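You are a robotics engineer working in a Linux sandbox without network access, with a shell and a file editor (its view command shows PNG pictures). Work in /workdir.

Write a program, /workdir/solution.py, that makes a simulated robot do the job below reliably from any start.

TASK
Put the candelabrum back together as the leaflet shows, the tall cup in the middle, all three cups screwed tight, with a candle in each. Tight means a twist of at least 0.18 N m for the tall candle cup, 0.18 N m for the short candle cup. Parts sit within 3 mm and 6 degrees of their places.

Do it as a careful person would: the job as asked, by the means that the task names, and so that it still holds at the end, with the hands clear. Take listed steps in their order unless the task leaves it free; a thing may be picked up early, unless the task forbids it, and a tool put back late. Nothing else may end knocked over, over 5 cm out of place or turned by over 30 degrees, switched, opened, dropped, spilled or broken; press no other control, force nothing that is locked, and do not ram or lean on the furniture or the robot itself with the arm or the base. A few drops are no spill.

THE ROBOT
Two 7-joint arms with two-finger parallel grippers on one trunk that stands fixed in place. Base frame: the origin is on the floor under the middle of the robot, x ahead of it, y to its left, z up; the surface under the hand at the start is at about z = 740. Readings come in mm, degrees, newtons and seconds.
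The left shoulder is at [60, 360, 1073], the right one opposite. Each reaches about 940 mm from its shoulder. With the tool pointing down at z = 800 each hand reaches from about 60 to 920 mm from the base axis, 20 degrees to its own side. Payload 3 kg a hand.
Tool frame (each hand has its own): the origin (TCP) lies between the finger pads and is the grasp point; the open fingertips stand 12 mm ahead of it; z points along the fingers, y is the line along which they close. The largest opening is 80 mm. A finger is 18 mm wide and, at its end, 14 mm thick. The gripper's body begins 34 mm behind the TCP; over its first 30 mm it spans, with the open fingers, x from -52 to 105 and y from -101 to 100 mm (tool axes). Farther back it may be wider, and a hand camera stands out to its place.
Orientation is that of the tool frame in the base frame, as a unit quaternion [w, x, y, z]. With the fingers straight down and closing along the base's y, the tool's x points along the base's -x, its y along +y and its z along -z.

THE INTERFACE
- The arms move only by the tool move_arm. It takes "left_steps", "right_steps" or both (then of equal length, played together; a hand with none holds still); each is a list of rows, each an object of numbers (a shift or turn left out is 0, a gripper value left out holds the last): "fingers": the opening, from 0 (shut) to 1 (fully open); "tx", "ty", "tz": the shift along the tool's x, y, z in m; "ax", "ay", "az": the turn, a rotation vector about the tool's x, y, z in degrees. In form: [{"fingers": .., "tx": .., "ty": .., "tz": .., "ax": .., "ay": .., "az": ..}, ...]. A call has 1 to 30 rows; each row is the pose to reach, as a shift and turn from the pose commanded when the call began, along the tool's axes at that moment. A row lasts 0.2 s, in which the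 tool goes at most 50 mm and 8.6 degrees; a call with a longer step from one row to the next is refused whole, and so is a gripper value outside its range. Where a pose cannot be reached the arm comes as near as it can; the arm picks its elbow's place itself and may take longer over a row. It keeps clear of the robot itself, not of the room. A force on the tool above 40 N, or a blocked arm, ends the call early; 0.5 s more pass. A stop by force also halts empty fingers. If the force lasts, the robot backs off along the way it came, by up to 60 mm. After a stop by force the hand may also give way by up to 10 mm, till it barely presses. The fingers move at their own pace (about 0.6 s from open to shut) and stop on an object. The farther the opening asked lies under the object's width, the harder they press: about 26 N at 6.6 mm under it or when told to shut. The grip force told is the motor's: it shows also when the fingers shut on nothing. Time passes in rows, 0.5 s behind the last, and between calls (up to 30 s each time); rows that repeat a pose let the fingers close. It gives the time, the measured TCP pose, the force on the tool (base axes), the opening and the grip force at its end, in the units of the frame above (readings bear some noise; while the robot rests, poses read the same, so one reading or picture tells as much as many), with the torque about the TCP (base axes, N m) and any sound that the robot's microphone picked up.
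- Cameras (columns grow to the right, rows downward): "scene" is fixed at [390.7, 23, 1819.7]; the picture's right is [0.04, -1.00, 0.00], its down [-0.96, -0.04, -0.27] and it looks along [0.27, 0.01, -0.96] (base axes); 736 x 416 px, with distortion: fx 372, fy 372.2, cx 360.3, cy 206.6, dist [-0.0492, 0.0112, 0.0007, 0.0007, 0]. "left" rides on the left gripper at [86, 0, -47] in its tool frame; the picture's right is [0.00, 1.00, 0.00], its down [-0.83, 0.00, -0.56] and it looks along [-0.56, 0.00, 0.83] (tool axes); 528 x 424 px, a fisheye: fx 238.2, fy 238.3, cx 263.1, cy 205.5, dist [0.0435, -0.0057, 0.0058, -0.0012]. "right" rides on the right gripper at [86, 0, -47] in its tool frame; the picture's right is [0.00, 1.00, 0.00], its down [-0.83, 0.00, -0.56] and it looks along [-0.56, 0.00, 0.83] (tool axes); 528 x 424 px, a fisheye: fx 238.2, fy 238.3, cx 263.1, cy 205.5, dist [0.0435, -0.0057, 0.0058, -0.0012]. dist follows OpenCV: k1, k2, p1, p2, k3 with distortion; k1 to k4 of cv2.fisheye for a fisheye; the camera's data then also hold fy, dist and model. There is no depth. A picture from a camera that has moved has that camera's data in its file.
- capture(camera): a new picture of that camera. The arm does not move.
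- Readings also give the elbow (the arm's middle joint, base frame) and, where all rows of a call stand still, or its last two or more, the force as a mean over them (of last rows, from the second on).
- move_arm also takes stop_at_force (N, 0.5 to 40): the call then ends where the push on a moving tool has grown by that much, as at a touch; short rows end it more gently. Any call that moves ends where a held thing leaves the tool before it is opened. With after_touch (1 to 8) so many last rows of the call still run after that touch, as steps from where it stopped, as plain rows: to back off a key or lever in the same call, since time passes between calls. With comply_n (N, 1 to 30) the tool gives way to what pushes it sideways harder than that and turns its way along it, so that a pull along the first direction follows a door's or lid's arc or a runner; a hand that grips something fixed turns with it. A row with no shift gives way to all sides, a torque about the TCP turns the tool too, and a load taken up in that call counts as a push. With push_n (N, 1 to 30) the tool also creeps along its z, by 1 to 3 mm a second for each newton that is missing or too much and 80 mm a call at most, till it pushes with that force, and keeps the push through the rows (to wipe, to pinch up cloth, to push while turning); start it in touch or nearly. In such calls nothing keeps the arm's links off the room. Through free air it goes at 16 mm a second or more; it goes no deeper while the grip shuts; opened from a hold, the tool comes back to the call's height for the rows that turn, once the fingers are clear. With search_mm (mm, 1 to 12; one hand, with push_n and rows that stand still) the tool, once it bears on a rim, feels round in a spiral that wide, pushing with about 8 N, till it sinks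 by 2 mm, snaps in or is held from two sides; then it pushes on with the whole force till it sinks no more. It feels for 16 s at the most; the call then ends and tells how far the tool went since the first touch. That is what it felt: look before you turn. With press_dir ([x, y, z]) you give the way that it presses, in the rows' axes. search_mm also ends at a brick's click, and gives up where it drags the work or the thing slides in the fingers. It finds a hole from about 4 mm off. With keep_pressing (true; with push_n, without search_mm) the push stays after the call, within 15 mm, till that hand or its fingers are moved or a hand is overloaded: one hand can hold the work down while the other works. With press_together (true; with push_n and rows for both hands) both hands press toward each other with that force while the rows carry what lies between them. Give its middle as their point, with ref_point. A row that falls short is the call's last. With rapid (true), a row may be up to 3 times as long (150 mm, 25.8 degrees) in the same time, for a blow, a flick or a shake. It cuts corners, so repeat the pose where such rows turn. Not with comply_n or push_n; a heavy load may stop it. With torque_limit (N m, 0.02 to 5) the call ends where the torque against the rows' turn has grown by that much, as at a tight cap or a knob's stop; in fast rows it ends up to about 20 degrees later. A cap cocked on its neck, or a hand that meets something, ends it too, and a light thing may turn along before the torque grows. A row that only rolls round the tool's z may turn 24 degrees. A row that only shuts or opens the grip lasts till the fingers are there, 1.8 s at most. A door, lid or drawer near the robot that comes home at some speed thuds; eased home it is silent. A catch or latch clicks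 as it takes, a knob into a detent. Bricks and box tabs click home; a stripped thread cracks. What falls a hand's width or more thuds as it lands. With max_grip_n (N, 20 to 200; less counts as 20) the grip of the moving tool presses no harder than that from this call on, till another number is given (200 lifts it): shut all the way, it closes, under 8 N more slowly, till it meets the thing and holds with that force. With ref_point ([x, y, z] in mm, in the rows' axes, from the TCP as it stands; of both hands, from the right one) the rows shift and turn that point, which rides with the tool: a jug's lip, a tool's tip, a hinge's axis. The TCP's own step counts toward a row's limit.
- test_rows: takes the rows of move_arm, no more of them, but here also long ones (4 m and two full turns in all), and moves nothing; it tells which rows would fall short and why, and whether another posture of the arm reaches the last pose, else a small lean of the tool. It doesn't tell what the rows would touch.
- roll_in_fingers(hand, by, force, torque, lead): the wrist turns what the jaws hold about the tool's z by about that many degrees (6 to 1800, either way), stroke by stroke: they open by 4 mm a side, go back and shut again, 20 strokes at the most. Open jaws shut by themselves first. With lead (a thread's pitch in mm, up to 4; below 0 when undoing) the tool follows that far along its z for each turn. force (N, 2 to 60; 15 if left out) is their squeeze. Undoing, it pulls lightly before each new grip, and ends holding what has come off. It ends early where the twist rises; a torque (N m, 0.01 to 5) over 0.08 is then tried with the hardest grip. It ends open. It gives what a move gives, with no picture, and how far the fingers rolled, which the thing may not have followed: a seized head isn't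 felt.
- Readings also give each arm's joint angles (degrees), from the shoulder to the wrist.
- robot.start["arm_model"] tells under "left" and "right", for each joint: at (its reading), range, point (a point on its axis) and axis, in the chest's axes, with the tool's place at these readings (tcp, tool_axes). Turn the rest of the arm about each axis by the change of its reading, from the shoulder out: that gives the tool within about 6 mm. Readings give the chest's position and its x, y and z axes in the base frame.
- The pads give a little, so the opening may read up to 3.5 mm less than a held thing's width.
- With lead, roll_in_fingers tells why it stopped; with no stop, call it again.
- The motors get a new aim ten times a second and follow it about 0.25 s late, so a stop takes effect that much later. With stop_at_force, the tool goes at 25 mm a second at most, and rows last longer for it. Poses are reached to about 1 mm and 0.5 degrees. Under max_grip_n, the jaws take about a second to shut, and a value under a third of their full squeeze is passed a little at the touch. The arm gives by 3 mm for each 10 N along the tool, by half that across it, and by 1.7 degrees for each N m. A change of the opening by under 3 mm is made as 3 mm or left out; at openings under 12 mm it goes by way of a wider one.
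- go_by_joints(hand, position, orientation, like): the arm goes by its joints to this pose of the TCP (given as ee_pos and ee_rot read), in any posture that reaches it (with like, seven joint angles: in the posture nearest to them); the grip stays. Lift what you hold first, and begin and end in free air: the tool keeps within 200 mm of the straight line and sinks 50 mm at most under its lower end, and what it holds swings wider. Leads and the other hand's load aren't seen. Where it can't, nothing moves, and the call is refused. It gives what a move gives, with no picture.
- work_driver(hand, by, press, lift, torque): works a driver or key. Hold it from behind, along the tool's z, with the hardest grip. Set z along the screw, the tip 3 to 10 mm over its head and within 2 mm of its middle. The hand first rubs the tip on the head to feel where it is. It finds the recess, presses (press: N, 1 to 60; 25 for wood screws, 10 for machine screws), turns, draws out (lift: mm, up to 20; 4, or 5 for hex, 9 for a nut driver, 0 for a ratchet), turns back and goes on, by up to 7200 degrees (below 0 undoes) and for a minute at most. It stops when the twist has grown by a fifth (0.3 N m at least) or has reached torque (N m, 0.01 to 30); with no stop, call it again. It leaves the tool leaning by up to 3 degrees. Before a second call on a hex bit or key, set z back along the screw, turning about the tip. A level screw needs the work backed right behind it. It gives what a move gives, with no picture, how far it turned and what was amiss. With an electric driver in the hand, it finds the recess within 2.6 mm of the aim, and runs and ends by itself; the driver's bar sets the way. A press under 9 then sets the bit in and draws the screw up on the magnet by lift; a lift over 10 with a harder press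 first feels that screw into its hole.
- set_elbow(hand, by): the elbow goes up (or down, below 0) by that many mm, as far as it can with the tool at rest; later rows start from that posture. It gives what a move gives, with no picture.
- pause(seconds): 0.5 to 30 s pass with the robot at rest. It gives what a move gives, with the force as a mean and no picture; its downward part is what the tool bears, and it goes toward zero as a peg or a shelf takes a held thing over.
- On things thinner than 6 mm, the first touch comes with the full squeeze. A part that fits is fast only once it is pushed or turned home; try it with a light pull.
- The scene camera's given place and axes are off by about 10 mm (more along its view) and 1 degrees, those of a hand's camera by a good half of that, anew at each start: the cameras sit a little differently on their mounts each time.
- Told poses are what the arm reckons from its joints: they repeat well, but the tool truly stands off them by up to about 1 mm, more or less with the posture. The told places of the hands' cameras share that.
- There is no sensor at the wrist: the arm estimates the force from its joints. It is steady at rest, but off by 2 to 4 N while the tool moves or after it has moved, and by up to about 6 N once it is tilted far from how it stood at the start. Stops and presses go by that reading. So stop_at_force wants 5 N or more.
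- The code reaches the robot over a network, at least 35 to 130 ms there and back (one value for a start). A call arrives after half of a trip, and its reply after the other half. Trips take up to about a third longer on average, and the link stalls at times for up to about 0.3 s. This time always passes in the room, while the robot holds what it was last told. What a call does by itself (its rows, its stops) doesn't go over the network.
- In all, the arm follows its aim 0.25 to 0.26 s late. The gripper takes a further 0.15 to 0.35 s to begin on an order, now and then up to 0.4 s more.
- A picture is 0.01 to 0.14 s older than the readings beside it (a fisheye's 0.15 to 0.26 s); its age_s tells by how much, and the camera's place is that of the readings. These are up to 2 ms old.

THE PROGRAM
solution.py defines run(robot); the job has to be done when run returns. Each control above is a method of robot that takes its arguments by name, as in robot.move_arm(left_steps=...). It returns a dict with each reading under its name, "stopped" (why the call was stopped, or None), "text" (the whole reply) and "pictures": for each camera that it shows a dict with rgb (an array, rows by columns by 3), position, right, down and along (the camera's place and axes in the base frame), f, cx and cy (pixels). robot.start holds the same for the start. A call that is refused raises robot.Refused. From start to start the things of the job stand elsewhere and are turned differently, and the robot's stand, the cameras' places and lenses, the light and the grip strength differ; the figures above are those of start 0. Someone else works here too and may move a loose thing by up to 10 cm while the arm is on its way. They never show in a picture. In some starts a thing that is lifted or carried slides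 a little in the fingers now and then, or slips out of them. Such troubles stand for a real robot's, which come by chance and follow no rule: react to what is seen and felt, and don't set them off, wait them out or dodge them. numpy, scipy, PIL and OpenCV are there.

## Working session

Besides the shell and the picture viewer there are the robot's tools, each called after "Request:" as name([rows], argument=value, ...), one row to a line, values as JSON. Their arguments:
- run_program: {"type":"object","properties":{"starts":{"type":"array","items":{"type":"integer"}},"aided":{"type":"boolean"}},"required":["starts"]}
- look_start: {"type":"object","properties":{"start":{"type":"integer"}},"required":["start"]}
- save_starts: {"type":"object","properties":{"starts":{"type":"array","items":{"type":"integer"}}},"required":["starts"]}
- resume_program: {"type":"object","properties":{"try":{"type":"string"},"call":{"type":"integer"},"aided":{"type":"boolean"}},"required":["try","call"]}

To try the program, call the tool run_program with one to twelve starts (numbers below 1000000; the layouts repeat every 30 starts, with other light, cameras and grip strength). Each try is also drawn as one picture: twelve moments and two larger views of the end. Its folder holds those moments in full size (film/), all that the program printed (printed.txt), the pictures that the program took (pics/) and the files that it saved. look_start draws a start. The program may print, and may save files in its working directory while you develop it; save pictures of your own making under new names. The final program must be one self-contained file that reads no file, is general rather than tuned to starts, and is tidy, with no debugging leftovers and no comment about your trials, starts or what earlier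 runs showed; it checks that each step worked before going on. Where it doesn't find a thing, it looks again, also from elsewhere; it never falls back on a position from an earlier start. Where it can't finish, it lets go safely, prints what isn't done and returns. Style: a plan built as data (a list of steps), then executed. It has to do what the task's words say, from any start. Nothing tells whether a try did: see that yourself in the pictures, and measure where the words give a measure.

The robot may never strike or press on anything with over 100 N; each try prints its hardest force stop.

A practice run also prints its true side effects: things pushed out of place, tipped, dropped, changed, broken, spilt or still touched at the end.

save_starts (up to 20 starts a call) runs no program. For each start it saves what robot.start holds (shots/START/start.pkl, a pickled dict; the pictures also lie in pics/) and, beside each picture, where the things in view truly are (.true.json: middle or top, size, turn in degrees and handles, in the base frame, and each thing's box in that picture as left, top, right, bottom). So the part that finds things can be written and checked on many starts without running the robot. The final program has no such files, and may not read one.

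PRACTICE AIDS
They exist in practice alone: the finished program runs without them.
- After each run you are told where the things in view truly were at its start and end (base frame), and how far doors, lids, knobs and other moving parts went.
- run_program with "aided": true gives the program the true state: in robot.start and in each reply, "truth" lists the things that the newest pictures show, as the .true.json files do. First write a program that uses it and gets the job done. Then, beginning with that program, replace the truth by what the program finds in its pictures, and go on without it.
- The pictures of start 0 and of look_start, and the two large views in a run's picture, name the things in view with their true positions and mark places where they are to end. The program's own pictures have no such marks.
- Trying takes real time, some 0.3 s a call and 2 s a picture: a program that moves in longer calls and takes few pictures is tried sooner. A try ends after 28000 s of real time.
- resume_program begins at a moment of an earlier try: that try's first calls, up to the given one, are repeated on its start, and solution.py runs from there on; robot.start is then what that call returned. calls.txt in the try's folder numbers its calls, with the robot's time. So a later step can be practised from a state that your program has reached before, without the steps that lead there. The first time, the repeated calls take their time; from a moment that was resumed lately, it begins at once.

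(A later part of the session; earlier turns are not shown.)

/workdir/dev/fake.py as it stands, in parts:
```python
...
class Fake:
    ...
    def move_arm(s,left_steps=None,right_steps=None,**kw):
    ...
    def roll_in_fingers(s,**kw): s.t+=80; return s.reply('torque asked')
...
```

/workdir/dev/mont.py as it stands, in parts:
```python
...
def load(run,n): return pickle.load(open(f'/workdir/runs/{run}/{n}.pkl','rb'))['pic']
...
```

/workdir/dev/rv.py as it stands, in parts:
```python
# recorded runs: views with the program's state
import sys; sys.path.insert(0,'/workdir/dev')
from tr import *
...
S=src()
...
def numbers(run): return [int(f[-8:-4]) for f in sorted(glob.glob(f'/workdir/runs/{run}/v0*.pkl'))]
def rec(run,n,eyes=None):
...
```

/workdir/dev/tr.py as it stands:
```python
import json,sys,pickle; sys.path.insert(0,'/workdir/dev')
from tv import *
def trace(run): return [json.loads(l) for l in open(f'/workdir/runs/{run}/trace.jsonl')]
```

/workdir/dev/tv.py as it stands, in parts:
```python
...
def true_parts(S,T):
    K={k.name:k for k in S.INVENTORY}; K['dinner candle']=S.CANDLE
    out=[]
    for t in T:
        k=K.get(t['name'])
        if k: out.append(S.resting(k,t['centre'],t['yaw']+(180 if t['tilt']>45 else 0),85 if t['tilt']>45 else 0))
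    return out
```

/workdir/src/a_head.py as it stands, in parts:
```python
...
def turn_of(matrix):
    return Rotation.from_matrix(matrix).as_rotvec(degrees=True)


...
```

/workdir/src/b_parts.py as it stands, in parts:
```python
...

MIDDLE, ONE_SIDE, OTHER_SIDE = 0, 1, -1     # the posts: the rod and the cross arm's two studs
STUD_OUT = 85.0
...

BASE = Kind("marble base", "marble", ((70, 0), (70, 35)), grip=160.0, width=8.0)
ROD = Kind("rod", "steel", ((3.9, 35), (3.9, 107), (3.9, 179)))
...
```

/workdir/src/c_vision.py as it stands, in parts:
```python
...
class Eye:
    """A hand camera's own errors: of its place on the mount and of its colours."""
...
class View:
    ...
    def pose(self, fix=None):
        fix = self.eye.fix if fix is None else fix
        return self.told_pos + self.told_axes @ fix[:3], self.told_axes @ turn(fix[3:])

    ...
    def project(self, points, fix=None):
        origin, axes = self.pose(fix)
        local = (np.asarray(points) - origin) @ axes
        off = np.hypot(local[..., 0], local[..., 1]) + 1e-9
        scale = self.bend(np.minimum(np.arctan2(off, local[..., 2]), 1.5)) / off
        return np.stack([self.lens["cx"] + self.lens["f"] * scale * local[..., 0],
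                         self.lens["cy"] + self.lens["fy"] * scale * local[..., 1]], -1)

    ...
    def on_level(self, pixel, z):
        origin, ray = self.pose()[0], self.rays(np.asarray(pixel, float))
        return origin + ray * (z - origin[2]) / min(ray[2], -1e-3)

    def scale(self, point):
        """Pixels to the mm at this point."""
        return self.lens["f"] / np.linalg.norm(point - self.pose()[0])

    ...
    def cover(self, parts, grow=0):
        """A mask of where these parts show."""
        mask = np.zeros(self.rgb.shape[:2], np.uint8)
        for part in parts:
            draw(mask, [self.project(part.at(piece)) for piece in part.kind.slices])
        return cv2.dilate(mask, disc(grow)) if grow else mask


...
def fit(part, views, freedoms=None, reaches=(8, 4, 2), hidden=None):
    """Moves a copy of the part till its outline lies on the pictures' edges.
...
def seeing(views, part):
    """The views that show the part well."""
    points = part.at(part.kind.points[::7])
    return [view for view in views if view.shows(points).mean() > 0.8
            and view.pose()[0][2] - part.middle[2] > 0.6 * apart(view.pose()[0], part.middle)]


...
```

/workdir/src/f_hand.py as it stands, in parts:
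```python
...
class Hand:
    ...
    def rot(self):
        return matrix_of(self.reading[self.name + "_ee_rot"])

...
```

View /workdir/out/a.png

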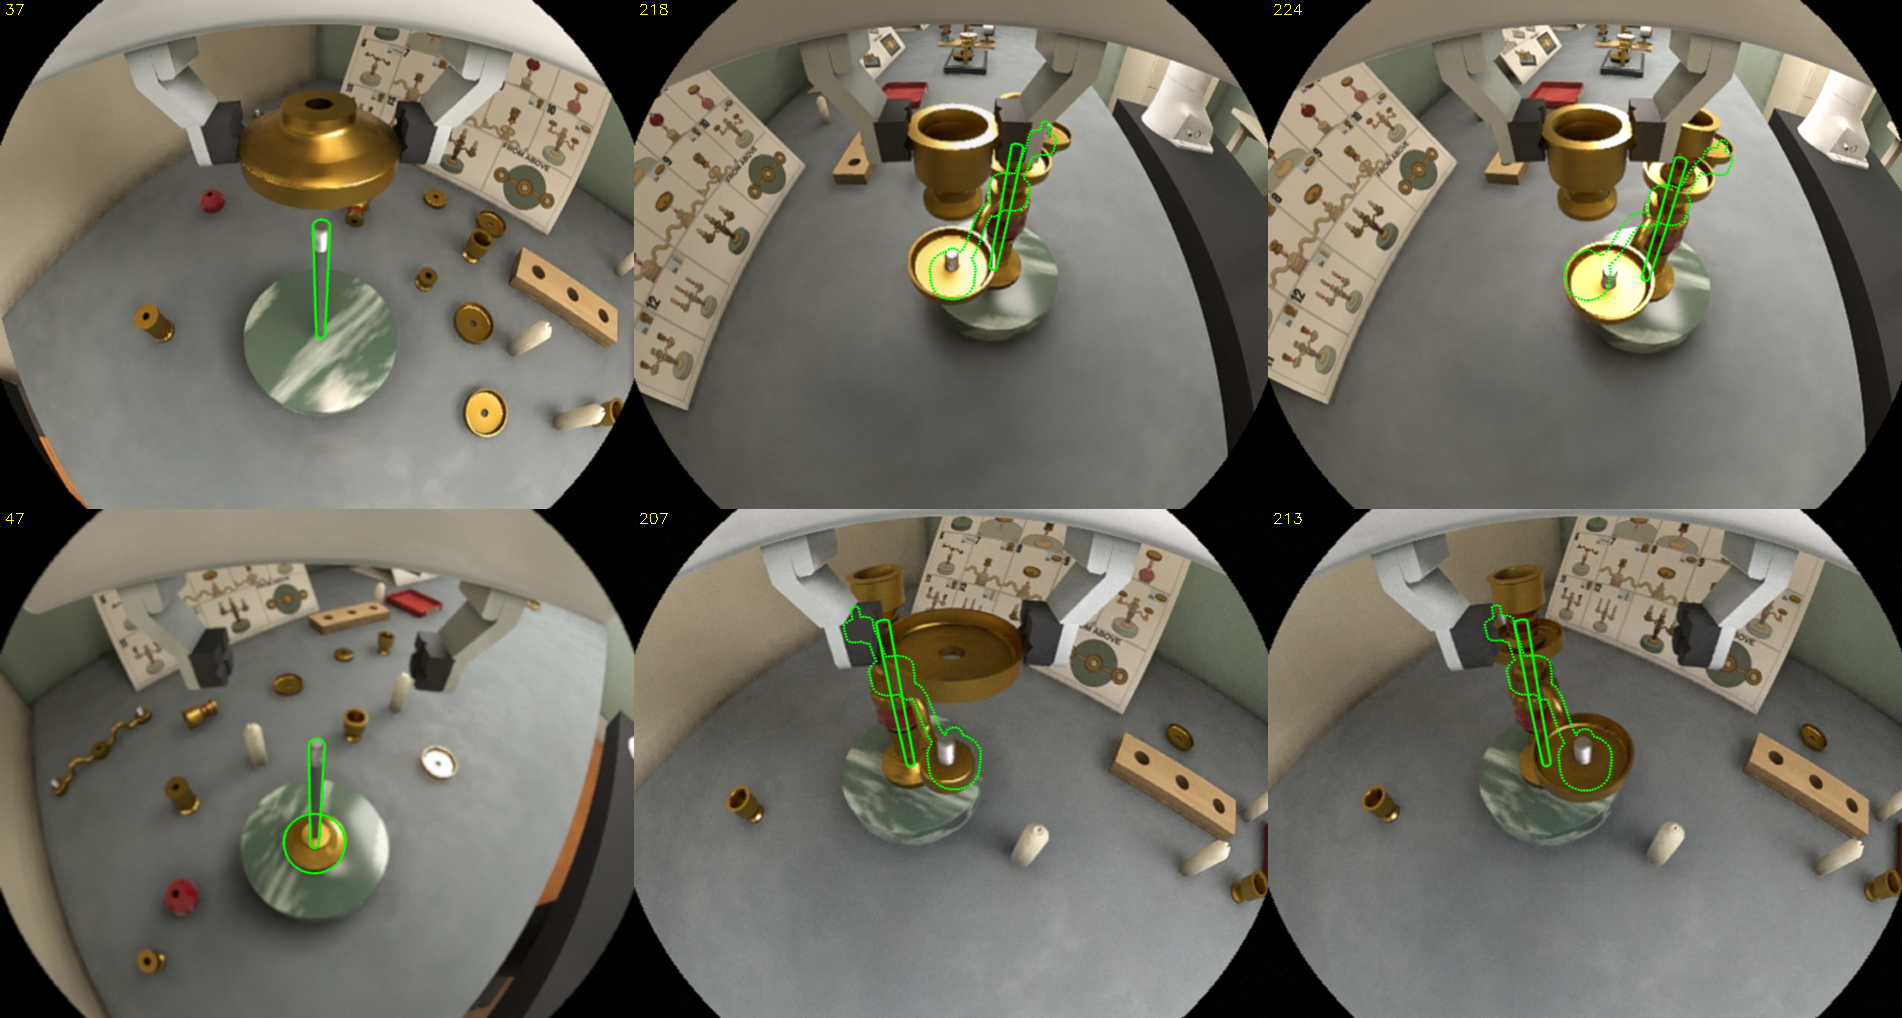

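```bash
cd /workdir && cat > dev/c1.py <<'EOF'
# sightings of true loose parts in all recorded views -> out/sight_{run}.pkl
import sys; sys.path.insert(0,'/workdir/dev')
from rv import *
for run in sys.argv[1:]:
    ns=numbers(run); eyes={h:S.Eye() for h in S.HANDS}
    for n in ns:
        V=rec(run,n)
        if V.eye.tint is not None: eyes[V.hand].tint=V.eye.tint; eyes[V.hand].fix=V.eye.fix
    out=[]
    for n in ns:
        V=rec(run,n,eyes)
        T=true_parts(S,[t for t in V.truth if t['foot_top_z'][0]<741])
        fitted=[p for p in V.parts if p.state=='fitted']
        for p in T:
            if not S.seeing([V],p) or p.rot[2,2]<0.9: continue
            cam=V.pose()[0]; far=np.linalg.norm(p.middle-cam)
            hid=V.cover([o for o in T+fitted if o is not p and (o.kind.stuff==p.kind.stuff or np.linalg.norm(o.middle-cam)<far)],1)
            q,s=S.fit(p,[V],reaches=(6,4,2,2),hidden={V:hid})
            out.append((n,V.hand,p.kind.name,p.middle,V.project(q.middle),s,hid[V.cover([p])>0].mean()))
    pickle.dump(out,open(f'/workdir/out/sight_{run}.pkl','wb')); print(run,len(out))
EOF
export OMP_NUM_THREADS=1; (python dev/c1.py 013_start0 013_start9 & python dev/c1.py 013_start2 013_start5; wait)
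cat > dev/c2.py <<'EOF'
import sys; sys.path.insert(0,'/workdir/dev')
from rv import *
from scipy.optimize import least_squares
for run in sys.argv[1:]:
    D=[d for d in pickle.load(open(f'/workdir/out/sight_{run}.pkl','rb')) if d[1]=='left' and d[5]>0.6 and d[6]<0.1 and d[2] not in('marble base','candle','cross arm')]
    V={n:rec(run,n) for n in {d[0] for d in D}}; L0={n:dict(v.lens) for n,v in V.items()}
    marks=list({tuple(d[3]) for d in D}); mi=np.array([marks.index(tuple(d[3])) for d in D]); P=np.array([d[3] for d in D]); px=np.array([d[4] for d in D]); N=np.array([d[0] for d in D])
    sc=np.array([V[d[0]].scale(d[3]) for d in D]); w=1/np.hypot(0.3,0.3*sc)
    def res(x,mode):
        off=x[11:].reshape(-1,2); Q=P+np.c_[off[mi],0*mi]; o=np.zeros_like(px)
        for n,v in V.items():
            l=dict(L0[n]); 
            if mode: l['f']*=1+x[6]/100; l['fy']*=1+x[6]/100; l['cx']+=x[7]; l['cy']+=x[8]; l['dist']=[l['dist'][0]+x[9]/100,*l['dist'][1:]]
            v.lens=l; o[N==n]=v.project(Q[N==n],x[:6])
        return o-px
    last=V[max(V)].eye.fix
    print(run,len(D),'online fix',last)
    for mode in (0,1):
        f=lambda x:np.r_[(res(x,mode)*w[:,None]).ravel(),x[11:]/0.3,x[6:11]/3]
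        x=least_squares(f,np.r_[last,np.zeros(5+2*len(marks))],loss='cauchy',f_scale=2,max_nfev=15).x
        r=res(x,mode); print('  mode',mode,x[:11],'px rms',np.sqrt((r**2).mean(0)),'mm',np.sqrt(((r/sc[:,None])**2).mean(0)), 'median mm',np.median(np.abs(r/sc[:,None]),0))
        m=np.array([ (r/sc[:,None])[N==n].mean(0) for n in sorted(V) if (N==n).sum()>=3]); within=np.vstack([(r/sc[:,None])[N==n]-(r/sc[:,None])[N==n].mean(0) for n in V if (N==n).sum()>=3])
        print('     per-view mean sd',m.std(0),'within',within.std(0))
EOF
python dev/c2.py 013_start0 013_start9 013_start2 013_start5
```

```text
013_start0 442
013_start9 412
013_start0 177 online fix [ 0.52 -1.33  0.67  0.03  0.16  0.13]
  mode 0 [ 0.22 -1.35  0.22  0.03  0.19  0.12  0.   -0.    0.   -0.    0.  ] px rms [0.56 0.52] mm [0.57 0.77] median mm [0.27 0.3 ]
     per-view mean sd [0.32 0.44] within [0.46 0.68]
  mode 1 [ 0.09 -1.35 -0.52 -0.02  0.    0.11  0.38 -0.87  0.19 -0.31 -0.  ] px rms [0.52 0.53] mm [0.54 0.77] median mm [0.24 0.28]
     per-view mean sd [0.3  0.43] within [0.44 0.68]
013_start9 140 online fix [ 2.1   3.31 -6.43  0.66 -0.51 -0.73]
  mode 0 [ 1.78  3.02 -6.47  0.62 -0.45 -0.72  0.   -0.    0.   -0.    0.  ] px rms [0.5  0.42] mm [0.78 0.71] median mm [0.26 0.32]
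     per-view mean sd [0.39 0.46] within [0.66 0.55]
  mode 1 [  1.63   3.1  -10.36   0.3   -0.67  -0.72   1.01  -1.02   1.19  -0.29  -0.  ] px rms [0.41 0.39] mm [0.74 0.67] median mm [0.28 0.3 ]
     per-view mean sd [0.33 0.46] within [0.67 0.51]Traceback (most recent call last):
  File "/workdir/dev/c1.py", line 18, in <module>
    q,s=S.fit(p,[V],reaches=(6,4,2,2),hidden={V:hid})
        ~~~~~^^^^^^^^^^^^^^^^^^^^^^^^^^^^^^^^^^^^^^^^
  File "/workdir/src/c_vision.py", line 279, in fit
    points, normals, offset, clear = measure(view, part, reach, hidden.get(view))
                                     ~~~~~~~^^^^^^^^^^^^^^^^^^^^^^^^^^^^^^^^^^^^^
  File "/workdir/src/c_vision.py", line 247, in measure
    *find_edges(view, stuff, pixels[keep], normals[keep], reach)))
     ~~~~~~~~~~^^^^^^^^^^^^^^^^^^^^^^^^^^^^^^^^^^^^^^^^^^^^^^^^^
  File "/workdir/src/c_vision.py", line 217, in find_edges
    colours = sample(view.colours(), spots)
                     ~~~~~~~~~~~~^^
  File "/workdir/src/c_vision.py", line 135, in colours
    * np.exp(-self.eye.tint).astype(np.float32))
             ^^^^^^^^^^^^^^
TypeError: bad operand type for unary -: 'NoneType'
Traceback (most recent call last):
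  File "/workdir/dev/c2.py", line 5, in <module>
    D=[d for d in pickle.load(open(f'/workdir/out/sight_{run}.pkl','rb')) if d[1]=='left' and d[5]>0.6 and d[6]<0.1 and d[2] not in('marble base','candle','cross arm')]
                              ~~~~^^^^^^^^^^^^^^^^^^^^^^^^^^^^^^^^^^^^^^
FileNotFoundError: [Errno 2] No such file or directory: '/workdir/out/sight_013_start2.pkl'
```

```bash
cd /workdir && export OMP_NUM_THREADS=1; sed -i 's/        V=rec(run,n,eyes)$/        V=rec(run,n,eyes)\n        if V.eye.tint is None: continue/' dev/c1.py; python dev/c1.py 013_start2 013_start5 >/dev/null &
python - <<'EOF'
import sys; sys.path.insert(0,'dev')
from rv import *
run='013_start9'
D=pickle.load(open(f'/workdir/out/sight_{run}.pkl','rb'))
for n in numbers(run):
    if 27<n<52:
        V=rec(run,n); print(n,V.tool_pos,V.eye.fix)
        for d in D:
            if d[0]==n: print('    ',d[2],d[3],(V.on_level(d[4],d[3][2])-d[3])[:2],round(d[5],2),round(d[6],2))
EOF
wait
```

```text
29 [767.3  40.2 954.4] [ 2.4   3.27 -6.42  0.66 -0.55 -0.73]
     bell foot [768.  39. 750.] [-1.89 -1.54] 0.9 0.0
     beaded collar [682.   6. 745.] [-2.22 -1.63] 0.75 0.0
     drip pan [ 577.  -152.   744.4] [-4.19 -5.02] 0.58 0.0
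     short candle cup [649. -68. 758.] [-2.42 -1.29] 0.85 0.0
32 [766.   37.5 954.7] [ 2.4   3.27 -6.42  0.66 -0.55 -0.73]
     bell foot [768.  39. 750.] [-2.27 -1.56] 0.9 0.0
     beaded collar [682.   6. 745.] [-2.88 -2.19] 0.65 0.0
     drip pan [677.  133.  744.4] [-1.32 -1.53] 0.73 0.0
     drip pan [ 577.  -152.   744.4] [-4.52 -4.94] 0.59 0.0
     short candle cup [649. -68. 758.] [-2.74 -1.3 ] 0.84 0.0
34 [766.   37.6 793.4] [ 2.4   3.27 -6.42  0.66 -0.55 -0.73]
     bell foot [768.  39. 750.] [-1.81 -0.21] 0.78 0.0
     beaded collar [682.   6. 745.] [-1.18 -0.8 ] 0.78 0.0
39 [453.3 273.5 973. ] [ 2.1   3.31 -6.43  0.66 -0.51 -0.73]
     marble base [455.  275.  757.5] [-1.91 -1.99] 0.55 0.06
     fluted stem [596. 350. 760.] [-2.46 -1.61] 0.89 0.0
     ruby glass ball [501. 409. 754.] [-1.4  -1.71] 0.87 0.0
     cross arm [770. 426. 746.] [-2.63 -2.45] 0.75 0.0
     spool neck [467. 475. 749.] [-1.48 -1.95] 0.98 0.0
     candle [589. 249. 773.] [-2.96 -2.33] 0.89 0.0
     drip pan [433.   80.  744.4] [-1.38 -7.99] 0.39 0.0
42 [452.2 273.4 972.7] [ 2.1   3.31 -6.43  0.66 -0.51 -0.73]
     marble base [455.  275.  757.5] [-2.25 -1.58] 0.56 0.06
     fluted stem [596. 350. 760.] [-3.21 -1.14] 0.88 0.0
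     ruby glass ball [501. 409. 754.] [-2.04 -1.36] 0.86 0.0
     cross arm [770. 426. 746.] [-3.88 -1.96] 0.73 0.0
     spool neck [467. 475. 749.] [-2.03 -1.64] 0.98 0.0
     candle [589. 249. 773.] [-3.23 -1.69] 0.9 0.0
     drip pan [433.   80.  744.4] [-0.79 -7.35] 0.39 0.0
47 [451.7 275.2 973.6] [ 2.1   3.31 -6.43  0.66 -0.51 -0.73]
     marble base [455.  275.  757.5] [-1.69 -2.15] 0.55 0.22
     fluted stem [596. 350. 760.] [-1.57 -3.11] 0.87 0.0
     ruby glass ball [501. 409. 754.] [ 0.1  -2.25] 0.86 0.0
     beaded collar [682.   6. 745.] [-1.71 -6.66] 0.59 0.0
     cross arm [770. 426. 746.] [-0.87 -5.48] 0.74 0.0
     spool neck [467. 475. 749.] [ 0.67 -2.32] 0.99 0.0
     drip pan [677.  133.  744.4] [-0.95 -5.77] 0.68 0.0
     candle [589. 249. 773.] [-2.89 -3.75] 0.91 0.0
     drip pan [433.   80.  744.4] [-2.87 -8.19] 0.39 0.0
     candle [536.  43. 773.] [-3.51 -3.72] 0.8 0.0
     short candle cup [542. 130. 758.] [-3.38 -3.  ] 0.81 0.0
50 [423.9 280.2 990.3] [ 2.1   3.31 -6.43  0.66 -0.51 -0.73]
     marble base [455.  275.  757.5] [-3.28 -1.55] 0.6 0.06
     fluted stem [596. 350. 760.] [-4.11 -1.58] 0.87 0.0
     ruby glass ball [501. 409. 754.] [-2.45 -2.02] 0.89 0.0
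     spool neck [467. 475. 749.] [-2.2  -2.33] 0.95 0.0
     drip pan [677.  133.  744.4] [-1.   -2.74] 0.66 0.0
     candle [589. 249. 773.] [-4.73 -2.24] 0.96 0.16
     drip pan [433.   80.  744.4] [-1.3  -5.59] 0.38 0.0
     candle [536.  43. 773.] [-3.58  0.12] 0.81 0.0
     drip pan [ 577.  -152.   744.4] [-0.79 -3.52] 0.53 0.0
     short candle cup [542. 130. 758.] [-2.89 -1.87] 0.89 0.0
```

```bash
cd /workdir && export OMP_NUM_THREADS=1; python - <<'EOF'
import sys; sys.path.insert(0,'dev')
from rv import *
for run in ('013_start9','013_start0'):
  T={r['n']:r for r in trace(run)}
  for n in numbers(run)[5:34]:
    V=rec(run,n); print(n,V.hand,(V.told_pos-V.tool_pos)@V.tool_rot,S.turn_of(V.tool_rot.T@V.told_axes),V.lens.get('age_s'),T[n]['t']-T[n-1]['t'],T[n-1]['kw'][V.hand+'_steps'][0] if T[n-1]['call']=='move_arm' else '',round(T[n-1]['t']-T[n-2]['t'],2))
print(T[37])
EOF
```

```text
Traceback (most recent call last):
  File "<stdin>", line 6, in <module>
KeyError: 't'
```

```bash
cd /workdir && export OMP_NUM_THREADS=1; python - <<'EOF'
import sys; sys.path.insert(0,'dev')
from rv import *
for run in ('013_start9',):
  T={r['n']:r for r in trace(run)}
  for n in numbers(run)[5:30]:
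    V=rec(run,n); print(n,V.hand,(V.told_pos-V.tool_pos)@V.tool_rot,S.turn_of(V.tool_rot.T@V.told_axes),V.lens.get('age_s'),T[n-1]['kw'][V.hand+'_steps'][0] if T[n-1]['call']=='move_arm' else '')
print(T[39]); print({k:v for k,v in V.lens.items() if k!='rgb'})
EOF
```

```text
15 left [ 86.33  -0.55 -47.29] [-26.69 -26.8   87.19] 0.214 8
17 left [ 85.34  -0.31 -47.46] [-26.8  -26.96  87.14] 0.224 17
19 left [ 85.34  -0.74 -47.31] [-26.82 -26.95  87.03] 0.201 11
21 left [ 86.22  -0.48 -47.37] [-26.68 -26.71  87.24] 0.221 17
23 left [ 86.5    0.87 -47.21] [-26.9  -26.66  87.2 ] 0.198 16
25 left [ 86.29   0.69 -46.92] [-26.74 -26.78  87.11] 0.208 11
27 left [ 86.5   -0.94 -47.37] [-26.68 -26.67  87.12] 0.218 16
29 left [ 85.8   -0.92 -47.34] [-26.74 -26.86  87.06] 0.229 13
32 left [ 86.18  -0.91 -47.42] [-26.76 -26.9   87.08] 0.209 3
34 left [ 85.74  -1.01 -47.22] [-26.66 -26.89  87.08] 0.199 5
39 left [ 85.79  -0.54 -47.28] [-26.72 -26.96  87.15] 0.229 23
42 left [ 85.77  -0.58 -47.34] [-26.62 -26.93  87.17] 0.226 3
47 left [ 85.5   -0.82 -47.34] [-26.59 -26.9   87.11] 0.203 5
50 left [ 86.27  -0.81 -47.42] [-26.63 -26.78  87.15] 0.223 10
52 left [ 84.94  -0.5  -47.65] [-26.73 -27.    87.21] 0.203 18
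54 left [ 85.17  -0.68 -47.51] [-26.75 -26.93  87.21] 0.207 8
57 left [ 86.39   0.44 -46.52] [-26.91 -26.69  87.1 ] 0.2 13
59 left [ 86.52  -0.39 -47.53] [-26.59 -26.76  87.05] 0.22 16
61 left [ 86.3   -0.5  -47.25] [-26.66 -26.72  87.23] 0.227 12
63 left [ 85.16  -0.73 -47.44] [-26.86 -26.89  87.09] 0.224 17
65 left [ 86.53  -0.49 -47.26] [-26.7  -26.8   87.14] 0.221 17
67 left [ 86.43   0.28 -47.04] [-26.79 -26.66  87.1 ] 0.217 16
72 right [ 86.02   0.28 -47.63] [-26.73 -26.96  87.15] 0.231 17
74 right [ 85.18  -0.48 -47.68] [-26.74 -26.68  87.19] 0.244 26
76 right [ 85.74  -0.08 -47.23] [-26.71 -26.73  87.11] 0.248 16
{'stopped': None, 'taken': '', 'truth': [{'name': 'marble base', 'centre': [455.0, 275.0, 829.0], 'size': [140.0, 140.0, 179.0], 'yaw': 23.0, 'tilt': 0, 'foot_top_z': [740.0, 919.0]}, {'name': 'bell foot', 'centre': [455.0, 273.0, 969.0], 'size': [56.0, 56.0, 20.0], 'yaw': 100.0, 'tilt': 0, 'foot_top_z': [959.0, 979.0]}, {'name': 'fluted stem', 'centre': [596.0, 350.0, 760.0], 'size': [27.0, 27.0, 40.0], 'yaw': 120.0, 'tilt': 0, 'foot_top_z': [740.0, 780.0]}, {'name': 'ruby glass ball', 'centre': [501.0, 409.0, 754.0], 'size': [36.0, 36.0, 28.0], 'yaw': -165.0, 'tilt': 0, 'foot_top_z': [740.0, 768.0]}, {'name': 'beaded collar', 'centre': [682.0, 6.0, 745.0], 'size': [36.0, 36.0, 10.0], 'yaw': 170.0, 'tilt': 0, 'foot_top_z': [740.0, 750.0]}, {'name': 'cross arm', 'centre': [770.0, 426.0, 753.0], 'size': [198.0, 30.0, 27.0], 'yaw': -80.0, 'tilt': 0, 'foot_top_z': [740.0, 767.0]}, {'name': 'spool neck', 'centre': [467.0, 475.0, 749.0], 'size': [21.0, 21.0, 18.0], 'yaw': -38.0, 'tilt': 0, 'foot_top_z': [740.0, 758.0]}, {'name': 'drip pan', 'centre': [677.0, 133.0, 745.0], 'size': [48.0, 48.0, 10.0], 'yaw': -47.0, 'tilt': 0, 'foot_top_z': [740.0, 750.0]}, {'name':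 'dinner candle', 'centre': [589.0, 249.0, 773.0], 'size': [20.0, 20.0, 66.0], 'yaw': 19.0, 'tilt': 0, 'foot_top_z': [740.0, 806.0]}, {'name': 'drip pan', 'centre': [433.0, 80.0, 745.0], 'size': [48.0, 48.0, 10.0], 'yaw': 81.0, 'tilt': 0, 'foot_top_z': [740.0, 750.0]}, {'name': 'dinner candle', 'centre': [536.0, 43.0, 773.0], 'size': [20.0, 20.0, 66.0], 'yaw': 178.0, 'tilt': 0, 'foot_top_z': [740.0, 806.0]}, {'name': 'drip pan', 'centre': [577.0, -152.0, 745.0], 'size': [48.0, 48.0, 10.0], 'yaw': -117.0, 'tilt': 0, 'foot_top_z': [740.0, 750.0]}, {'name': 'dinner candle', 'centre': [786.0, -219.0, 773.0], 'size': [20.0, 20.0, 66.0], 'yaw': -135.0, 'tilt': 0, 'foot_top_z': [740.0, 806.0]}, {'name': 'tall candle cup', 'centre': [707.0, 269.0, 755.0], 'size': [30.0, 30.0, 45.0], 'yaw': -86.0, 'tilt': 85, 'foot_top_z': [738.0, 772.0]}, {'name': 'short candle cup', 'centre': [542.0, 130.0, 758.0], 'size': [30.0, 30.0, 36.0], 'yaw': -102.0, 'tilt': 0, 'foot_top_z': [740.0, 776.0]}, {'name': 'short candle cup', 'centre': [649.0, -68.0, 758.0], 'size': [30.0, 30.0, 36.0], 'yaw': 165.0, 'tilt': 0, 'foot_top_z': [740.0, 776.0]}], 'text': ['taken'], 'n': 39, 'call': 'capture', 'real': 163, 'kw': {'camera': 'left'}}
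{'position': array([ 366.7, -148.8, 1104. ]), 'right': array([0., 1., 0.]), 'down': array([ 0.97, -0.  ,  0.24]), 'along': array([ 0.24, -0.  , -0.97]), 'f': 238.2, 'cx': 263.1, 'cy': 205.5, 'fy': 238.3, 'dist': array([ 0.04, -0.01,  0.01, -0.  ]), 'model': 'fisheye', 'age_s': 0.248}
```

```bash
cd /workdir && export OMP_NUM_THREADS=1; python - <<'EOF'
import sys; sys.path.insert(0,'dev')
from rv import *
for run in ('013_start9','013_start0','013_start2','013_start5'):
  for h in ('left','right'):
    A=[];B=[];Rr=[]
    for n in numbers(run):
        V=rec(run,n)
        if V.hand!=h: continue
        A.append(np.c_[V.tool_rot,np.eye(3)]); B.append(V.told_pos-V.tool_pos); Rr.append(S.turn_of(V.tool_rot.T@V.told_axes))
    x,*_=np.linalg.lstsq(np.vstack(A),np.concatenate(B),rcond=None); r=(np.concatenate(B)-np.vstack(A)@x).reshape(-1,3)
    print(run,h,len(A),x,'res',r.std(0),'rot',np.mean(Rr,0),np.std(Rr,0))
print(V.lens['right'].tolist(),V.lens['position'].tolist(),trace(run)[5]['right_ee_rot'] if 'right_ee_rot' in trace(run)[5] else trace(run)[6]['right_ee_rot'])
EOF
```

```text
013_start9 left 29 [ 85.8    0.09 -47.5   -0.61  -0.64  -0.15] res [0.17 0.14 0.19] rot [-26.72 -26.82  87.14] [0.09 0.11 0.06]
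013_start9 right 15 [ 85.71  -0.13 -47.18   0.16   0.43   0.24] res [0.23 0.16 0.16] rot [-26.73 -26.78  87.16] [0.04 0.11 0.04]
013_start0 left 76 [ 85.79  -0.07 -47.44  -0.22   0.68  -0.07] res [0.17 0.19 0.16] rot [-26.81 -26.77  87.04] [0.05 0.05 0.05]
013_start0 right 15 [ 85.73  -0.   -47.34   0.12  -0.31   0.01] res [0.14 0.21 0.17] rot [-26.8  -26.77  87.04] [0.06 0.05 0.05]
013_start2 left 56 [ 85.8   -0.07 -47.39   0.96  -0.2    0.  ] res [0.17 0.18 0.26] rot [-26.74 -26.76  87.03] [0.08 0.09 0.06]
013_start2 right 5 [ 85.42  -0.02 -45.83  -0.49   0.18   1.63] res [0.14 0.18 0.09] rot [-26.78 -26.74  87.07] [0.12 0.08 0.03]
013_start5 left 51 [ 85.7    0.02 -46.69   0.43  -0.89   0.69] res [0.15 0.19 0.19] rot [-26.78 -26.86  87.13] [0.06 0.06 0.04]
013_start5 right 8 [ 85.8   -0.01 -47.41  -0.29   0.4    0.05] res [0.21 0.17 0.19] rot [-26.8  -26.79  87.12] [0.07 0.06 0.05]
[0.3256, 0.9455, -0.0036] [445.3, 230.8, 1058.3] [-0.066, -0.641, 0.763, -0.057]
```

```bash
cd /workdir && cat dev/lib0.py > solution.py && cat >> solution.py <<'EOF'

def yaws(robot):
    r=robot.capture(camera='left'); return [(t['name'][:5],t['yaw'],t['foot_top_z'][0]) for t in r['truth'] if t['name'] in('marble base','tall candle cup','cross arm')]
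def run(robot):
    print(robot.start['left_joint angles'],robot.start['left_ft_torque'],yaws(robot))
    r=robot.move_arm(left_steps=[{'az':-20*k} for k in (1,2,3,4,5,5)])
    r=robot.move_arm(left_steps=[{'fingers':0}]); print(r['left_joint angles'],r['left_ft_torque'],r['left_gripper_width'],r['left_gripper_force'],yaws(robot))
    tot=0
    for k in range(42):
        r=robot.move_arm(left_steps=[{'az':2.5},{'az':5},{'az':5}]); tot+=5
        y=yaws(robot) if k%3==2 or abs(r['left_ft_torque'][2])>0.25 else ''
        print(tot,r['left_joint angles'][6],r['left_ft_torque'][2],r['left_ft_force'][2],y,[l for l in r['text'].split('\n') if 'sound' in l or 'hear' in l] or '')
        if abs(r['left_ft_torque'][2])>0.7: break
EOF
tail -5 runs/013_start0/calls.txt; grep -n "roll_in" runs/013_start0/calls.txt
```

```text
292 658.6 s capture
293 662.9 s move_arm
294 664.3 s go_by_joints
295 665.7 s move_arm
296 666.7 s move_arm
177:177 396.2 s roll_in_fingers
178:178 441.9 s roll_in_fingers
```

Request:
resume_program(try="013_start0", call=177, aided=true)

```text
start 0: the program ran to its end; ended at 446 s after 66 calls; force stops 1, the hardest at 40 N; side effects: cand cup0 is still touched; picture: runs/014_start0/film.png
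truly, at the start (base frame, mm): marble base middle [529.0, 154.0, 829.0], turned -101.0 degrees; bell foot middle [536.0, 308.0, 750.0], turned -102.0 degrees; fluted stem middle [433.0, 300.0, 760.0], turned 19.0 degrees; ruby glass ball middle [597.0, 389.0, 754.0], turned 13.0 degrees; beaded collar middle [797.0, 141.0, 745.0], turned 75.0 degrees; cross arm middle [769.0, 448.0, 753.0], turned 54.0 degrees; spool neck middle [657.0, 98.0, 749.0], turned 124.0 degrees; drip pan middle [641.0, 26.0, 745.0], turned -176.0 degrees; dinner candle middle [642.0, -32.0, 773.0], turned -163.0 degrees; drip pan middle [807.0, 51.0, 745.0], turned 31.0 degrees; dinner candle middle [592.0, -122.0, 773.0], turned -100.0 degrees; drip pan middle [558.0, -25.0, 745.0], turned -67.0 degrees; dinner candle middle [889.0, -207.0, 773.0], turned -148.0 degrees; tall candle cup middle [700.0, 219.0, 755.0], turned -158.0 degrees; short candle cup middle [733.0, 61.0, 758.0], turned -122.0 degrees; short candle cup middle [623.0, -181.0, 758.0], turned -133.0 degrees
truly, at the end (base frame, mm): marble base middle [529.0, 154.0, 829.0], turned -101.0 degrees; bell foot middle [529.0, 154.0, 785.0], turned -111.0 degrees; fluted stem middle [528.0, 154.0, 815.0], turned 9.0 degrees; ruby glass ball middle [528.0, 154.0, 849.0], turned 4.0 degrees; beaded collar middle [529.0, 154.0, 868.0], turned 66.0 degrees; cross arm middle [529.0, 154.0, 886.0], turned 66.0 degrees; spool neck middle [528.0, 154.0, 894.0], turned 158.0 degrees; drip pan middle [528.0, 154.0, 908.0], turned 173.0 degrees; dinner candle middle [642.0, -32.0, 773.0], turned -163.0 degrees; drip pan middle [807.0, 51.0, 745.0], turned 31.0 degrees; dinner candle middle [592.0, -122.0, 773.0], turned -100.0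 degrees; drip pan middle [558.0, -25.0, 745.0], turned -67.0 degrees; dinner candle middle [889.0, -207.0, 773.0], turned -148.0 degrees; tall candle cup middle [529.0, 154.0, 929.0], turned -165.0 degrees; short candle cup middle [733.0, 61.0, 758.0], turned -122.0 degrees; short candle cup middle [623.0, -181.0, 758.0], turned -133.0 degrees
'marbl', -101.0, 740.0), ('cross', 67.0, 873.0), ('tall ', -40.0, 907.0)]
5 -91.5 0.04 0.5  
10 -96.5 0.11 0.0  
15 -101.5 0.06 0.3 [('marbl', -101.0, 740.0), ('cross', 67.0, 873.0), ('tall ', -55.0, 907.0)] 
20 -106.9 0.11 0.7  
25 -111.8 0.03 0.1  
30 -116.8 0.16 -0.1 [('marbl', -101.0, 740.0), ('cross', 67.0, 873.0), ('tall ', -70.0, 907.0)] 
35 -121.5 0.06 -0.4  
40 -126.7 0.14 0.8  
45 -131.5 0.1 0.3 [('marbl', -101.0, 740.0), ('cross', 66.0, 873.0), ('tall ', -85.0, 907.0)] 
50 -136.7 0.14 0.2  
55 -141.2 0.13 0.8  
60 -146.2 0.15 0.9 [('marbl', -101.0, 740.0), ('cross', 66.0, 873.0), ('tall ', -100.0, 907.0)] 
65 -151.3 0.02 1.3  
70 -156.4 0.24 0.4  
75 -161.5 0.16 -0.4 [('marbl', -101.0, 740.0), ('cross', 66.0, 873.0), ('tall ', -115.0, 907.0)] 
80 -166.2 0.11 0.7  
85 -171.3 0.15 0.6  
90 -176.1 0.23 0.2 [('marbl', -101.0, 740.0), ('cross', 66.0, 873.0), ('tall ', -128.0, 907.0)] 
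95 -181.0 0.04 0.6  
100 -186.2 0.2 0.3  
105 -191.0 0.31 0.8 [('marbl', -101.0, 740.0), ('cross', 66.0, 873.0), ('tall ', -138.0, 907.0)] 
110 -195.9 0.29 0.3 [('marbl', -101.0, 740.0), ('cross', 66.0, 873.0), ('tall ', -143.0, 907.0)] 
115 -200.9 0.4 1.5 [('marbl', -101.0, 740.0), ('cross', 66.0, 873.0), ('tall ', -147.0, 907.0)] 
120 -206.1 0.2 1.2 [('marbl', -101.0, 740.0), ('cross', 66.0, 873.0), ('tall ', -152.0, 907.0)] 
125 -208.2 0.31 0.9 [('marbl', -101.0, 740.0), ('cross', 66.0, 873.0), ('tall ', -156.0, 907.0)] 
130 -208.2 0.38 0.5 [('marbl', -101.0, 740.0), ('cross', 66.0, 873.0), ('tall ', -160.0, 907.0)] 
135 -208.0 0.28 -0.2 [('marbl', -101.0, 740.0), ('cross', 66.0, 873.0), ('tall ', -164.0, 907.0)] 
140 -208.1 0.37 0.5 [('marbl', -101.0, 740.0), ('cross', 66.0, 873.0), ('tall ', -165.0, 907.0)] 
145 -208.5 0.32 -0.3 [('marbl', -101.0, 740.0), ('cross', 66.0, 873.0), ('tall ', -165.0, 907.0)] 
150 -208.4 0.24 0.2 [('marbl', -101.0, 740.0), ('cross', 66.0, 873.0), ('tall ', -165.0, 907.0)] 
155 -209.0 -0.02 0.0  
160 -209.4 0.09 0.2  
165 -209.4 0.13 -0.1 [('marbl', -101.0, 740.0), ('cross', 66.0, 873.0), ('tall ', -165.0, 907.0)] 
170 -209.4 0.09 0.1  
175 -209.4 0.09 0.0  
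180 -209.4 0.15 -0.2 [('marbl', -101.0, 740.0), ('cross', 66.0, 873.0), ('tall ', -165.0, 907.0)] 
185 -209.3 0.13 -0.5  
190 -209.3 0.09 0.2  
195 -209.4 0.16 -0.1 [('marbl', -101.0, 740.0), ('cross', 66.0, 873.0), ('tall ', -165.0, 907.0)] 
200 -209.3 0.15 0.2  
205 -209.2 0.16 -0.5  
210 -209.1 0.16 0.2 [('marbl', -101.0, 740.0), ('cross', 66.0, 873.0), ('tall ', -165.0, 907.0)]
```

```bash
cd /workdir && cat dev/lib0.py > solution.py && cat >> solution.py <<'EOF'

def yaws(robot):
    r=robot.capture(camera='left'); return [t['yaw'] for t in r['truth'] if t['name'] in('marble base','tall candle cup','cross arm')]
def run(robot):
    r=robot.move_arm(left_steps=[{'az':-20*k} for k in (1,2,3,4,5,6,7,8,9,10,11,12,12)])
    def steps(n,a):
        out=[]
        for k in range(n):
            r=robot.move_arm(left_steps=[{'az':a/2},{'az':a},{'az':a},{'az':a}]); out.append(r['left_ft_torque'][2])
        print(r['left_joint angles'][6],out,round(np.mean(out),2),yaws(robot),[l for l in r['text'].split('\n') if 'sound' in l or 'hear' in l] or '')
        return np.mean(out)
    steps(8,2)
    r=robot.move_arm(left_steps=[{'fingers':0}])
    steps(6,10); steps(6,2)
    for k in range(16):
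        if steps(6,2)>0.7: break
    r=robot.move_arm(left_steps=[{'fingers':0.6}])
    steps(8,2)
EOF
```

```text
(no output)
```

Request:
resume_program(try="013_start0", call=177, aided=true)

```text
start 0: the program ran to its end; ended at 575 s after 147 calls; force stops 0; side effects: none; picture: runs/015_start0/film.png
truly, at the start (base frame, mm): marble base middle [529.0, 154.0, 829.0], turned -101.0 degrees; bell foot middle [536.0, 308.0, 750.0], turned -102.0 degrees; fluted stem middle [433.0, 300.0, 760.0], turned 19.0 degrees; ruby glass ball middle [597.0, 389.0, 754.0], turned 13.0 degrees; beaded collar middle [797.0, 141.0, 745.0], turned 75.0 degrees; cross arm middle [769.0, 448.0, 753.0], turned 54.0 degrees; spool neck middle [657.0, 98.0, 749.0], turned 124.0 degrees; drip pan middle [641.0, 26.0, 745.0], turned -176.0 degrees; dinner candle middle [642.0, -32.0, 773.0], turned -163.0 degrees; drip pan middle [807.0, 51.0, 745.0], turned 31.0 degrees; dinner candle middle [592.0, -122.0, 773.0], turned -100.0 degrees; drip pan middle [558.0, -25.0, 745.0], turned -67.0 degrees; dinner candle middle [889.0, -207.0, 773.0], turned -148.0 degrees; tall candle cup middle [700.0, 219.0, 755.0], turned -158.0 degrees; short candle cup middle [733.0, 61.0, 758.0], turned -122.0 degrees; short candle cup middle [623.0, -181.0, 758.0], turned -133.0 degrees
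truly, at the end (base frame, mm): marble base middle [529.0, 154.0, 829.0], turned -102.0 degrees; bell foot middle [529.0, 154.0, 785.0], turned -113.0 degrees; fluted stem middle [529.0, 154.0, 815.0], turned 7.0 degrees; ruby glass ball middle [529.0, 155.0, 849.0], turned 1.0 degrees; beaded collar middle [530.0, 154.0, 868.0], turned 63.0 degrees; cross arm middle [529.0, 155.0, 886.0], turned 62.0 degrees; spool neck middle [529.0, 154.0, 894.0], turned 154.0 degrees; drip pan middle [529.0, 154.0, 908.0], turned 169.0 degrees; dinner candle middle [642.0, -32.0, 773.0], turned -163.0 degrees; drip pan middle [807.0, 51.0, 745.0], turned 31.0 degrees; dinner candle middle [592.0, -122.0, 773.0], turned -100.0 degrees; drip pan middle [558.0, -25.0, 745.0], turned -67.0 degrees; dinner candle middle [889.0, -207.0, 773.0], turned -148.0 degrees; tall candle cup middle [529.0, 154.0, 929.0], turned -177.0 degrees; short candle cup middle [733.0, 61.0, 758.0], turned -122.0 degrees; short candle cup middle [623.0, -181.0, 758.0], turned -133.0 degrees
37.3 [0.06, 0.06, 0.04, 0.12, -0.01, 0.17, 0.1, 0.09] 0.08 [-101.0, 67.0, -40.0] 
-22.6 [0.06, 0.08, 0.06, -0.07, 0.2, 0.09] 0.07 [-101.0, 66.0, -101.0] 
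-34.8 [0.12, 0.1, 0.13, 0.16, 0.07, 0.17] 0.13 [-101.0, 66.0, -113.0] 
-46.7 [0.24, 0.19, 0.23, 0.11, 0.16, 0.08] 0.17 [-101.0, 66.0, -125.0] 
-58.4 [0.16, 0.29, 0.22, 0.12, 0.21, 0.22] 0.2 [-101.0, 66.0, -137.0] 
-70.5 [0.19, 0.26, 0.25, 0.26, 0.24, 0.32] 0.25 [-101.0, 65.0, -149.0] 
-82.5 [0.29, 0.15, 0.26, 0.33, 0.41, 0.32] 0.29 [-101.0, 65.0, -161.0] 
-94.5 [0.27, 0.38, 0.29, 0.29, 0.17, 0.22] 0.27 [-101.0, 64.0, -165.0] 
-106.8 [0.3, 0.19, 0.25, 0.11, 0.22, 0.23] 0.22 [-101.0, 64.0, -166.0] 
-118.1 [0.22, 0.29, 0.26, 0.28, 0.19, 0.26] 0.25 [-101.0, 64.0, -168.0] 
-130.2 [0.14, 0.21, 0.19, 0.23, 0.04, 0.21] 0.17 [-101.0, 64.0, -168.0] 
-142.0 [0.25, 0.28, 0.4, 0.25, 0.31, 0.34] 0.31 [-101.0, 64.0, -170.0] 
-154.0 [0.27, 0.28, 0.35, 0.24, 0.24, 0.14] 0.25 [-102.0, 64.0, -171.0] 
-166.0 [0.13, 0.14, 0.32, 0.38, 0.42, 0.3] 0.28 [-102.0, 63.0, -172.0] 
-178.6 [0.31, 0.19, 0.38, 0.32, 0.28, 0.12] 0.27 [-102.0, 63.0, -173.0] 
-190.1 [0.3, 0.35, 0.34, 0.48, 0.39, 0.32] 0.36 [-102.0, 63.0, -174.0] 
-202.4 [0.34, 0.36, 0.31, 0.24, 0.1, 0.16] 0.25 [-102.0, 63.0, -175.0] 
-208.0 [0.08, 0.21, 0.21, 0.29, 0.35, 0.28] 0.24 [-102.0, 62.0, -176.0] 
-208.6 [0.22, 0.17, 0.24, 0.28, 0.28, 0.22] 0.24 [-102.0, 62.0, -177.0] 
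-207.2 [0.12, 0.08, 0.13, 0.1, 0.0, 0.04, 0.05, 0.13] 0.08 [-102.0, 62.0, -177.0]
```

```bash
cd /workdir && python - <<'EOF'
import sys; sys.path.insert(0,'dev')
from tr import *
for st in (0,2,5):
    T=trace(f'013_start{st}')
    print(st,'grip',[r['left_gripper_force'] for r in T if r.get('left_gripper_force',0)>5][:40:4])
    last=None
    for r in T:
        if r['call']=='capture':
            y={t['name']:(t['yaw'],t['foot_top_z'][0]) for t in r['truth']}
            if y.get('tall candle cup',(0,0))[1]>900 and y['tall candle cup'][1]<915 and 'marble base' in y:
                s=(y['marble base'][0],y['cross arm'][0] if 'cross arm' in y else None,y['tall candle cup'],(y['tall candle cup'][0]-y['marble base'][0]+180)%360-180)
                if s!=last: print('   ',r['n'],s)
                last=s
EOF
cat dev/lib0.py > solution.py && cat >> solution.py <<'EOF'

def yaws(robot):
    r=robot.capture(camera='left'); return [t['yaw'] for t in r['truth'] if t['name'] in('marble base','tall candle cup','cross arm')]
def run(robot):
    r=robot.move_arm(left_steps=[{'tz':0.008}]*2)
    for kw in (dict(by=360,force=15,torque=0.25),dict(by=360,force=15,torque=0.25),dict(by=360,force=15,torque=0.3),dict(by=360,force=60,torque=0.3),dict(by=360,force=60,torque=0.4),dict(by=360,force=60,torque=0.6),dict(by=360,force=60)):
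        r=robot.roll_in_fingers(hand='left',**kw)
        print(kw,r['t'],r['left_ee_pos'],r['fingers rolled'],r['strokes'],r['stopped'],yaws(robot),[l for l in r['text'].split('\n') if 'sound' in l or 'hear' in l] or '')
    print(r['text'][:200])
EOF
```

```text
0 grip [26.1, 25.9, 25.7, 25.9, 26.1, 25.9, 25.9, 25.7, 26.5, 26.5]
    172 (-100.0, 67.0, (-128.0, 911.0), -28.0)
    180 (-102.0, 65.0, (-170.0, 907.0), -68.0)
2 grip [41.3, 40.9, 40.9, 41.1, 41.3, 41.3, 40.5, 40.8, 40.9, 41.2]
    159 (-90.0, -28.0, (-104.0, 911.0), -14.0)
    170 (-90.0, -28.0, (-130.0, 907.0), -40.0)
    179 (-100.0, -39.0, (-158.0, 907.0), -58.0)
5 grip [29.1, 28.6, 29.1, 29.0, 28.9, 29.0, 29.5, 29.0, 29.1, 28.8]
    189 (-168.0, -114.0, (-55.0, 911.0), 113.0)
    197 (-172.0, -118.0, (-96.0, 907.0), 76.0)
    213 (-173.0, -119.0, (-98.0, 907.0), 75.0)
```

Request:
resume_program(try="013_start0", call=177, aided=true)

```text
start 0: the program ran to its end; ended at 514 s after 15 calls; force stops 0; side effects: cand cup0 is still touched; picture: runs/016_start0/film.png
truly, at the start (base frame, mm): marble base middle [529.0, 154.0, 829.0], turned -101.0 degrees; bell foot middle [536.0, 308.0, 750.0], turned -102.0 degrees; fluted stem middle [433.0, 300.0, 760.0], turned 19.0 degrees; ruby glass ball middle [597.0, 389.0, 754.0], turned 13.0 degrees; beaded collar middle [797.0, 141.0, 745.0], turned 75.0 degrees; cross arm middle [769.0, 448.0, 753.0], turned 54.0 degrees; spool neck middle [657.0, 98.0, 749.0], turned 124.0 degrees; drip pan middle [641.0, 26.0, 745.0], turned -176.0 degrees; dinner candle middle [642.0, -32.0, 773.0], turned -163.0 degrees; drip pan middle [807.0, 51.0, 745.0], turned 31.0 degrees; dinner candle middle [592.0, -122.0, 773.0],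 turned -100.0 degrees; drip pan middle [558.0, -25.0, 745.0], turned -67.0 degrees; dinner candle middle [889.0, -207.0, 773.0], turned -148.0 degrees; tall candle cup middle [700.0, 219.0, 755.0], turned -158.0 degrees; short candle cup middle [733.0, 61.0, 758.0], turned -122.0 degrees; short candle cup middle [623.0, -181.0, 758.0], turned -133.0 degrees
truly, at the end (base frame, mm): marble base middle [515.0, 155.0, 829.0], turned -120.0 degrees; bell foot middle [515.0, 155.0, 785.0], turned -131.0 degrees; fluted stem middle [515.0, 155.0, 815.0], turned -10.0 degrees; ruby glass ball middle [515.0, 155.0, 849.0], turned -15.0 degrees; beaded collar middle [515.0, 155.0, 868.0], turned 46.0 degrees; cross arm middle [515.0, 155.0, 886.0], turned 46.0 degrees; spool neck middle [515.0, 155.0, 894.0], turned 139.0 degrees; drip pan middle [515.0, 155.0, 908.0], turned 154.0 degrees; dinner candle middle [642.0, -32.0, 773.0], turned -163.0 degrees; drip pan middle [807.0, 51.0, 745.0], turned 31.0 degrees; dinner candle middle [592.0, -122.0, 773.0], turned -100.0 degrees; drip pan middle [558.0, -25.0, 745.0], turned -67.0 degrees; dinner candle middle [889.0, -207.0, 773.0], turned -148.0 degrees; tall candle cup middle [515.0, 155.0, 929.0], turned 158.0 degrees; short candle cup middle [733.0, 61.0, 758.0], turned -122.0 degrees; short candle cup middle [623.0, -181.0, 758.0], turned -133.0 degrees
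{'by': 360, 'force': 15, 'torque': 0.25} 421.9 [528.1, 153.7, 942.5] 111.0 3 the twist at the wrist rose to the torque asked for [-100.0, 67.0, -165.0] 
{'by': 360, 'force': 15, 'torque': 0.25} 435.0 [527.9, 154.0, 942.5] 1.0 2 the twist at the wrist rose to the torque asked for [-100.0, 67.0, -166.0] 
{'by': 360, 'force': 15, 'torque': 0.3} 448.2 [527.7, 155.0, 942.5] 2.0 2 the twist at the wrist rose to the torque asked for [-101.0, 66.0, -171.0] 
{'by': 360, 'force': 60, 'torque': 0.3} 461.2 [527.7, 155.0, 942.6] 1.0 2 the twist at the wrist rose to the torque asked for [-101.0, 66.0, -174.0] 
{'by': 360, 'force': 60, 'torque': 0.4} 474.4 [527.5, 155.1, 942.6] 1.0 2 the twist at the wrist rose to the torque asked for [-102.0, 65.0, 179.0] 
{'by': 360, 'force': 60, 'torque': 0.6} 512.0 [537.7, 148.8, 943.3] 118.0 3 the grip shut on nothing [-120.0, 46.0, 158.0] 
{'by': 360, 'force': 60} 514.1 [537.7, 148.8, 943.3] 0.0 0 the jaws are shut, and hold nothing [-120.0, 46.0, 158.0] 
t: 514.1
left_ee_pos: [537.7, 148.8, 943.3]
left_ee_rot: [0.001, 0.116, 0.993, -0.006]
left_ft_force: [0.8, 0.2, 0.7]
left_mean force: [0.79, 0.2, 0.7]
left_ft_torque: [-0.04, 0.0, 0.18]
left_gripper_
```

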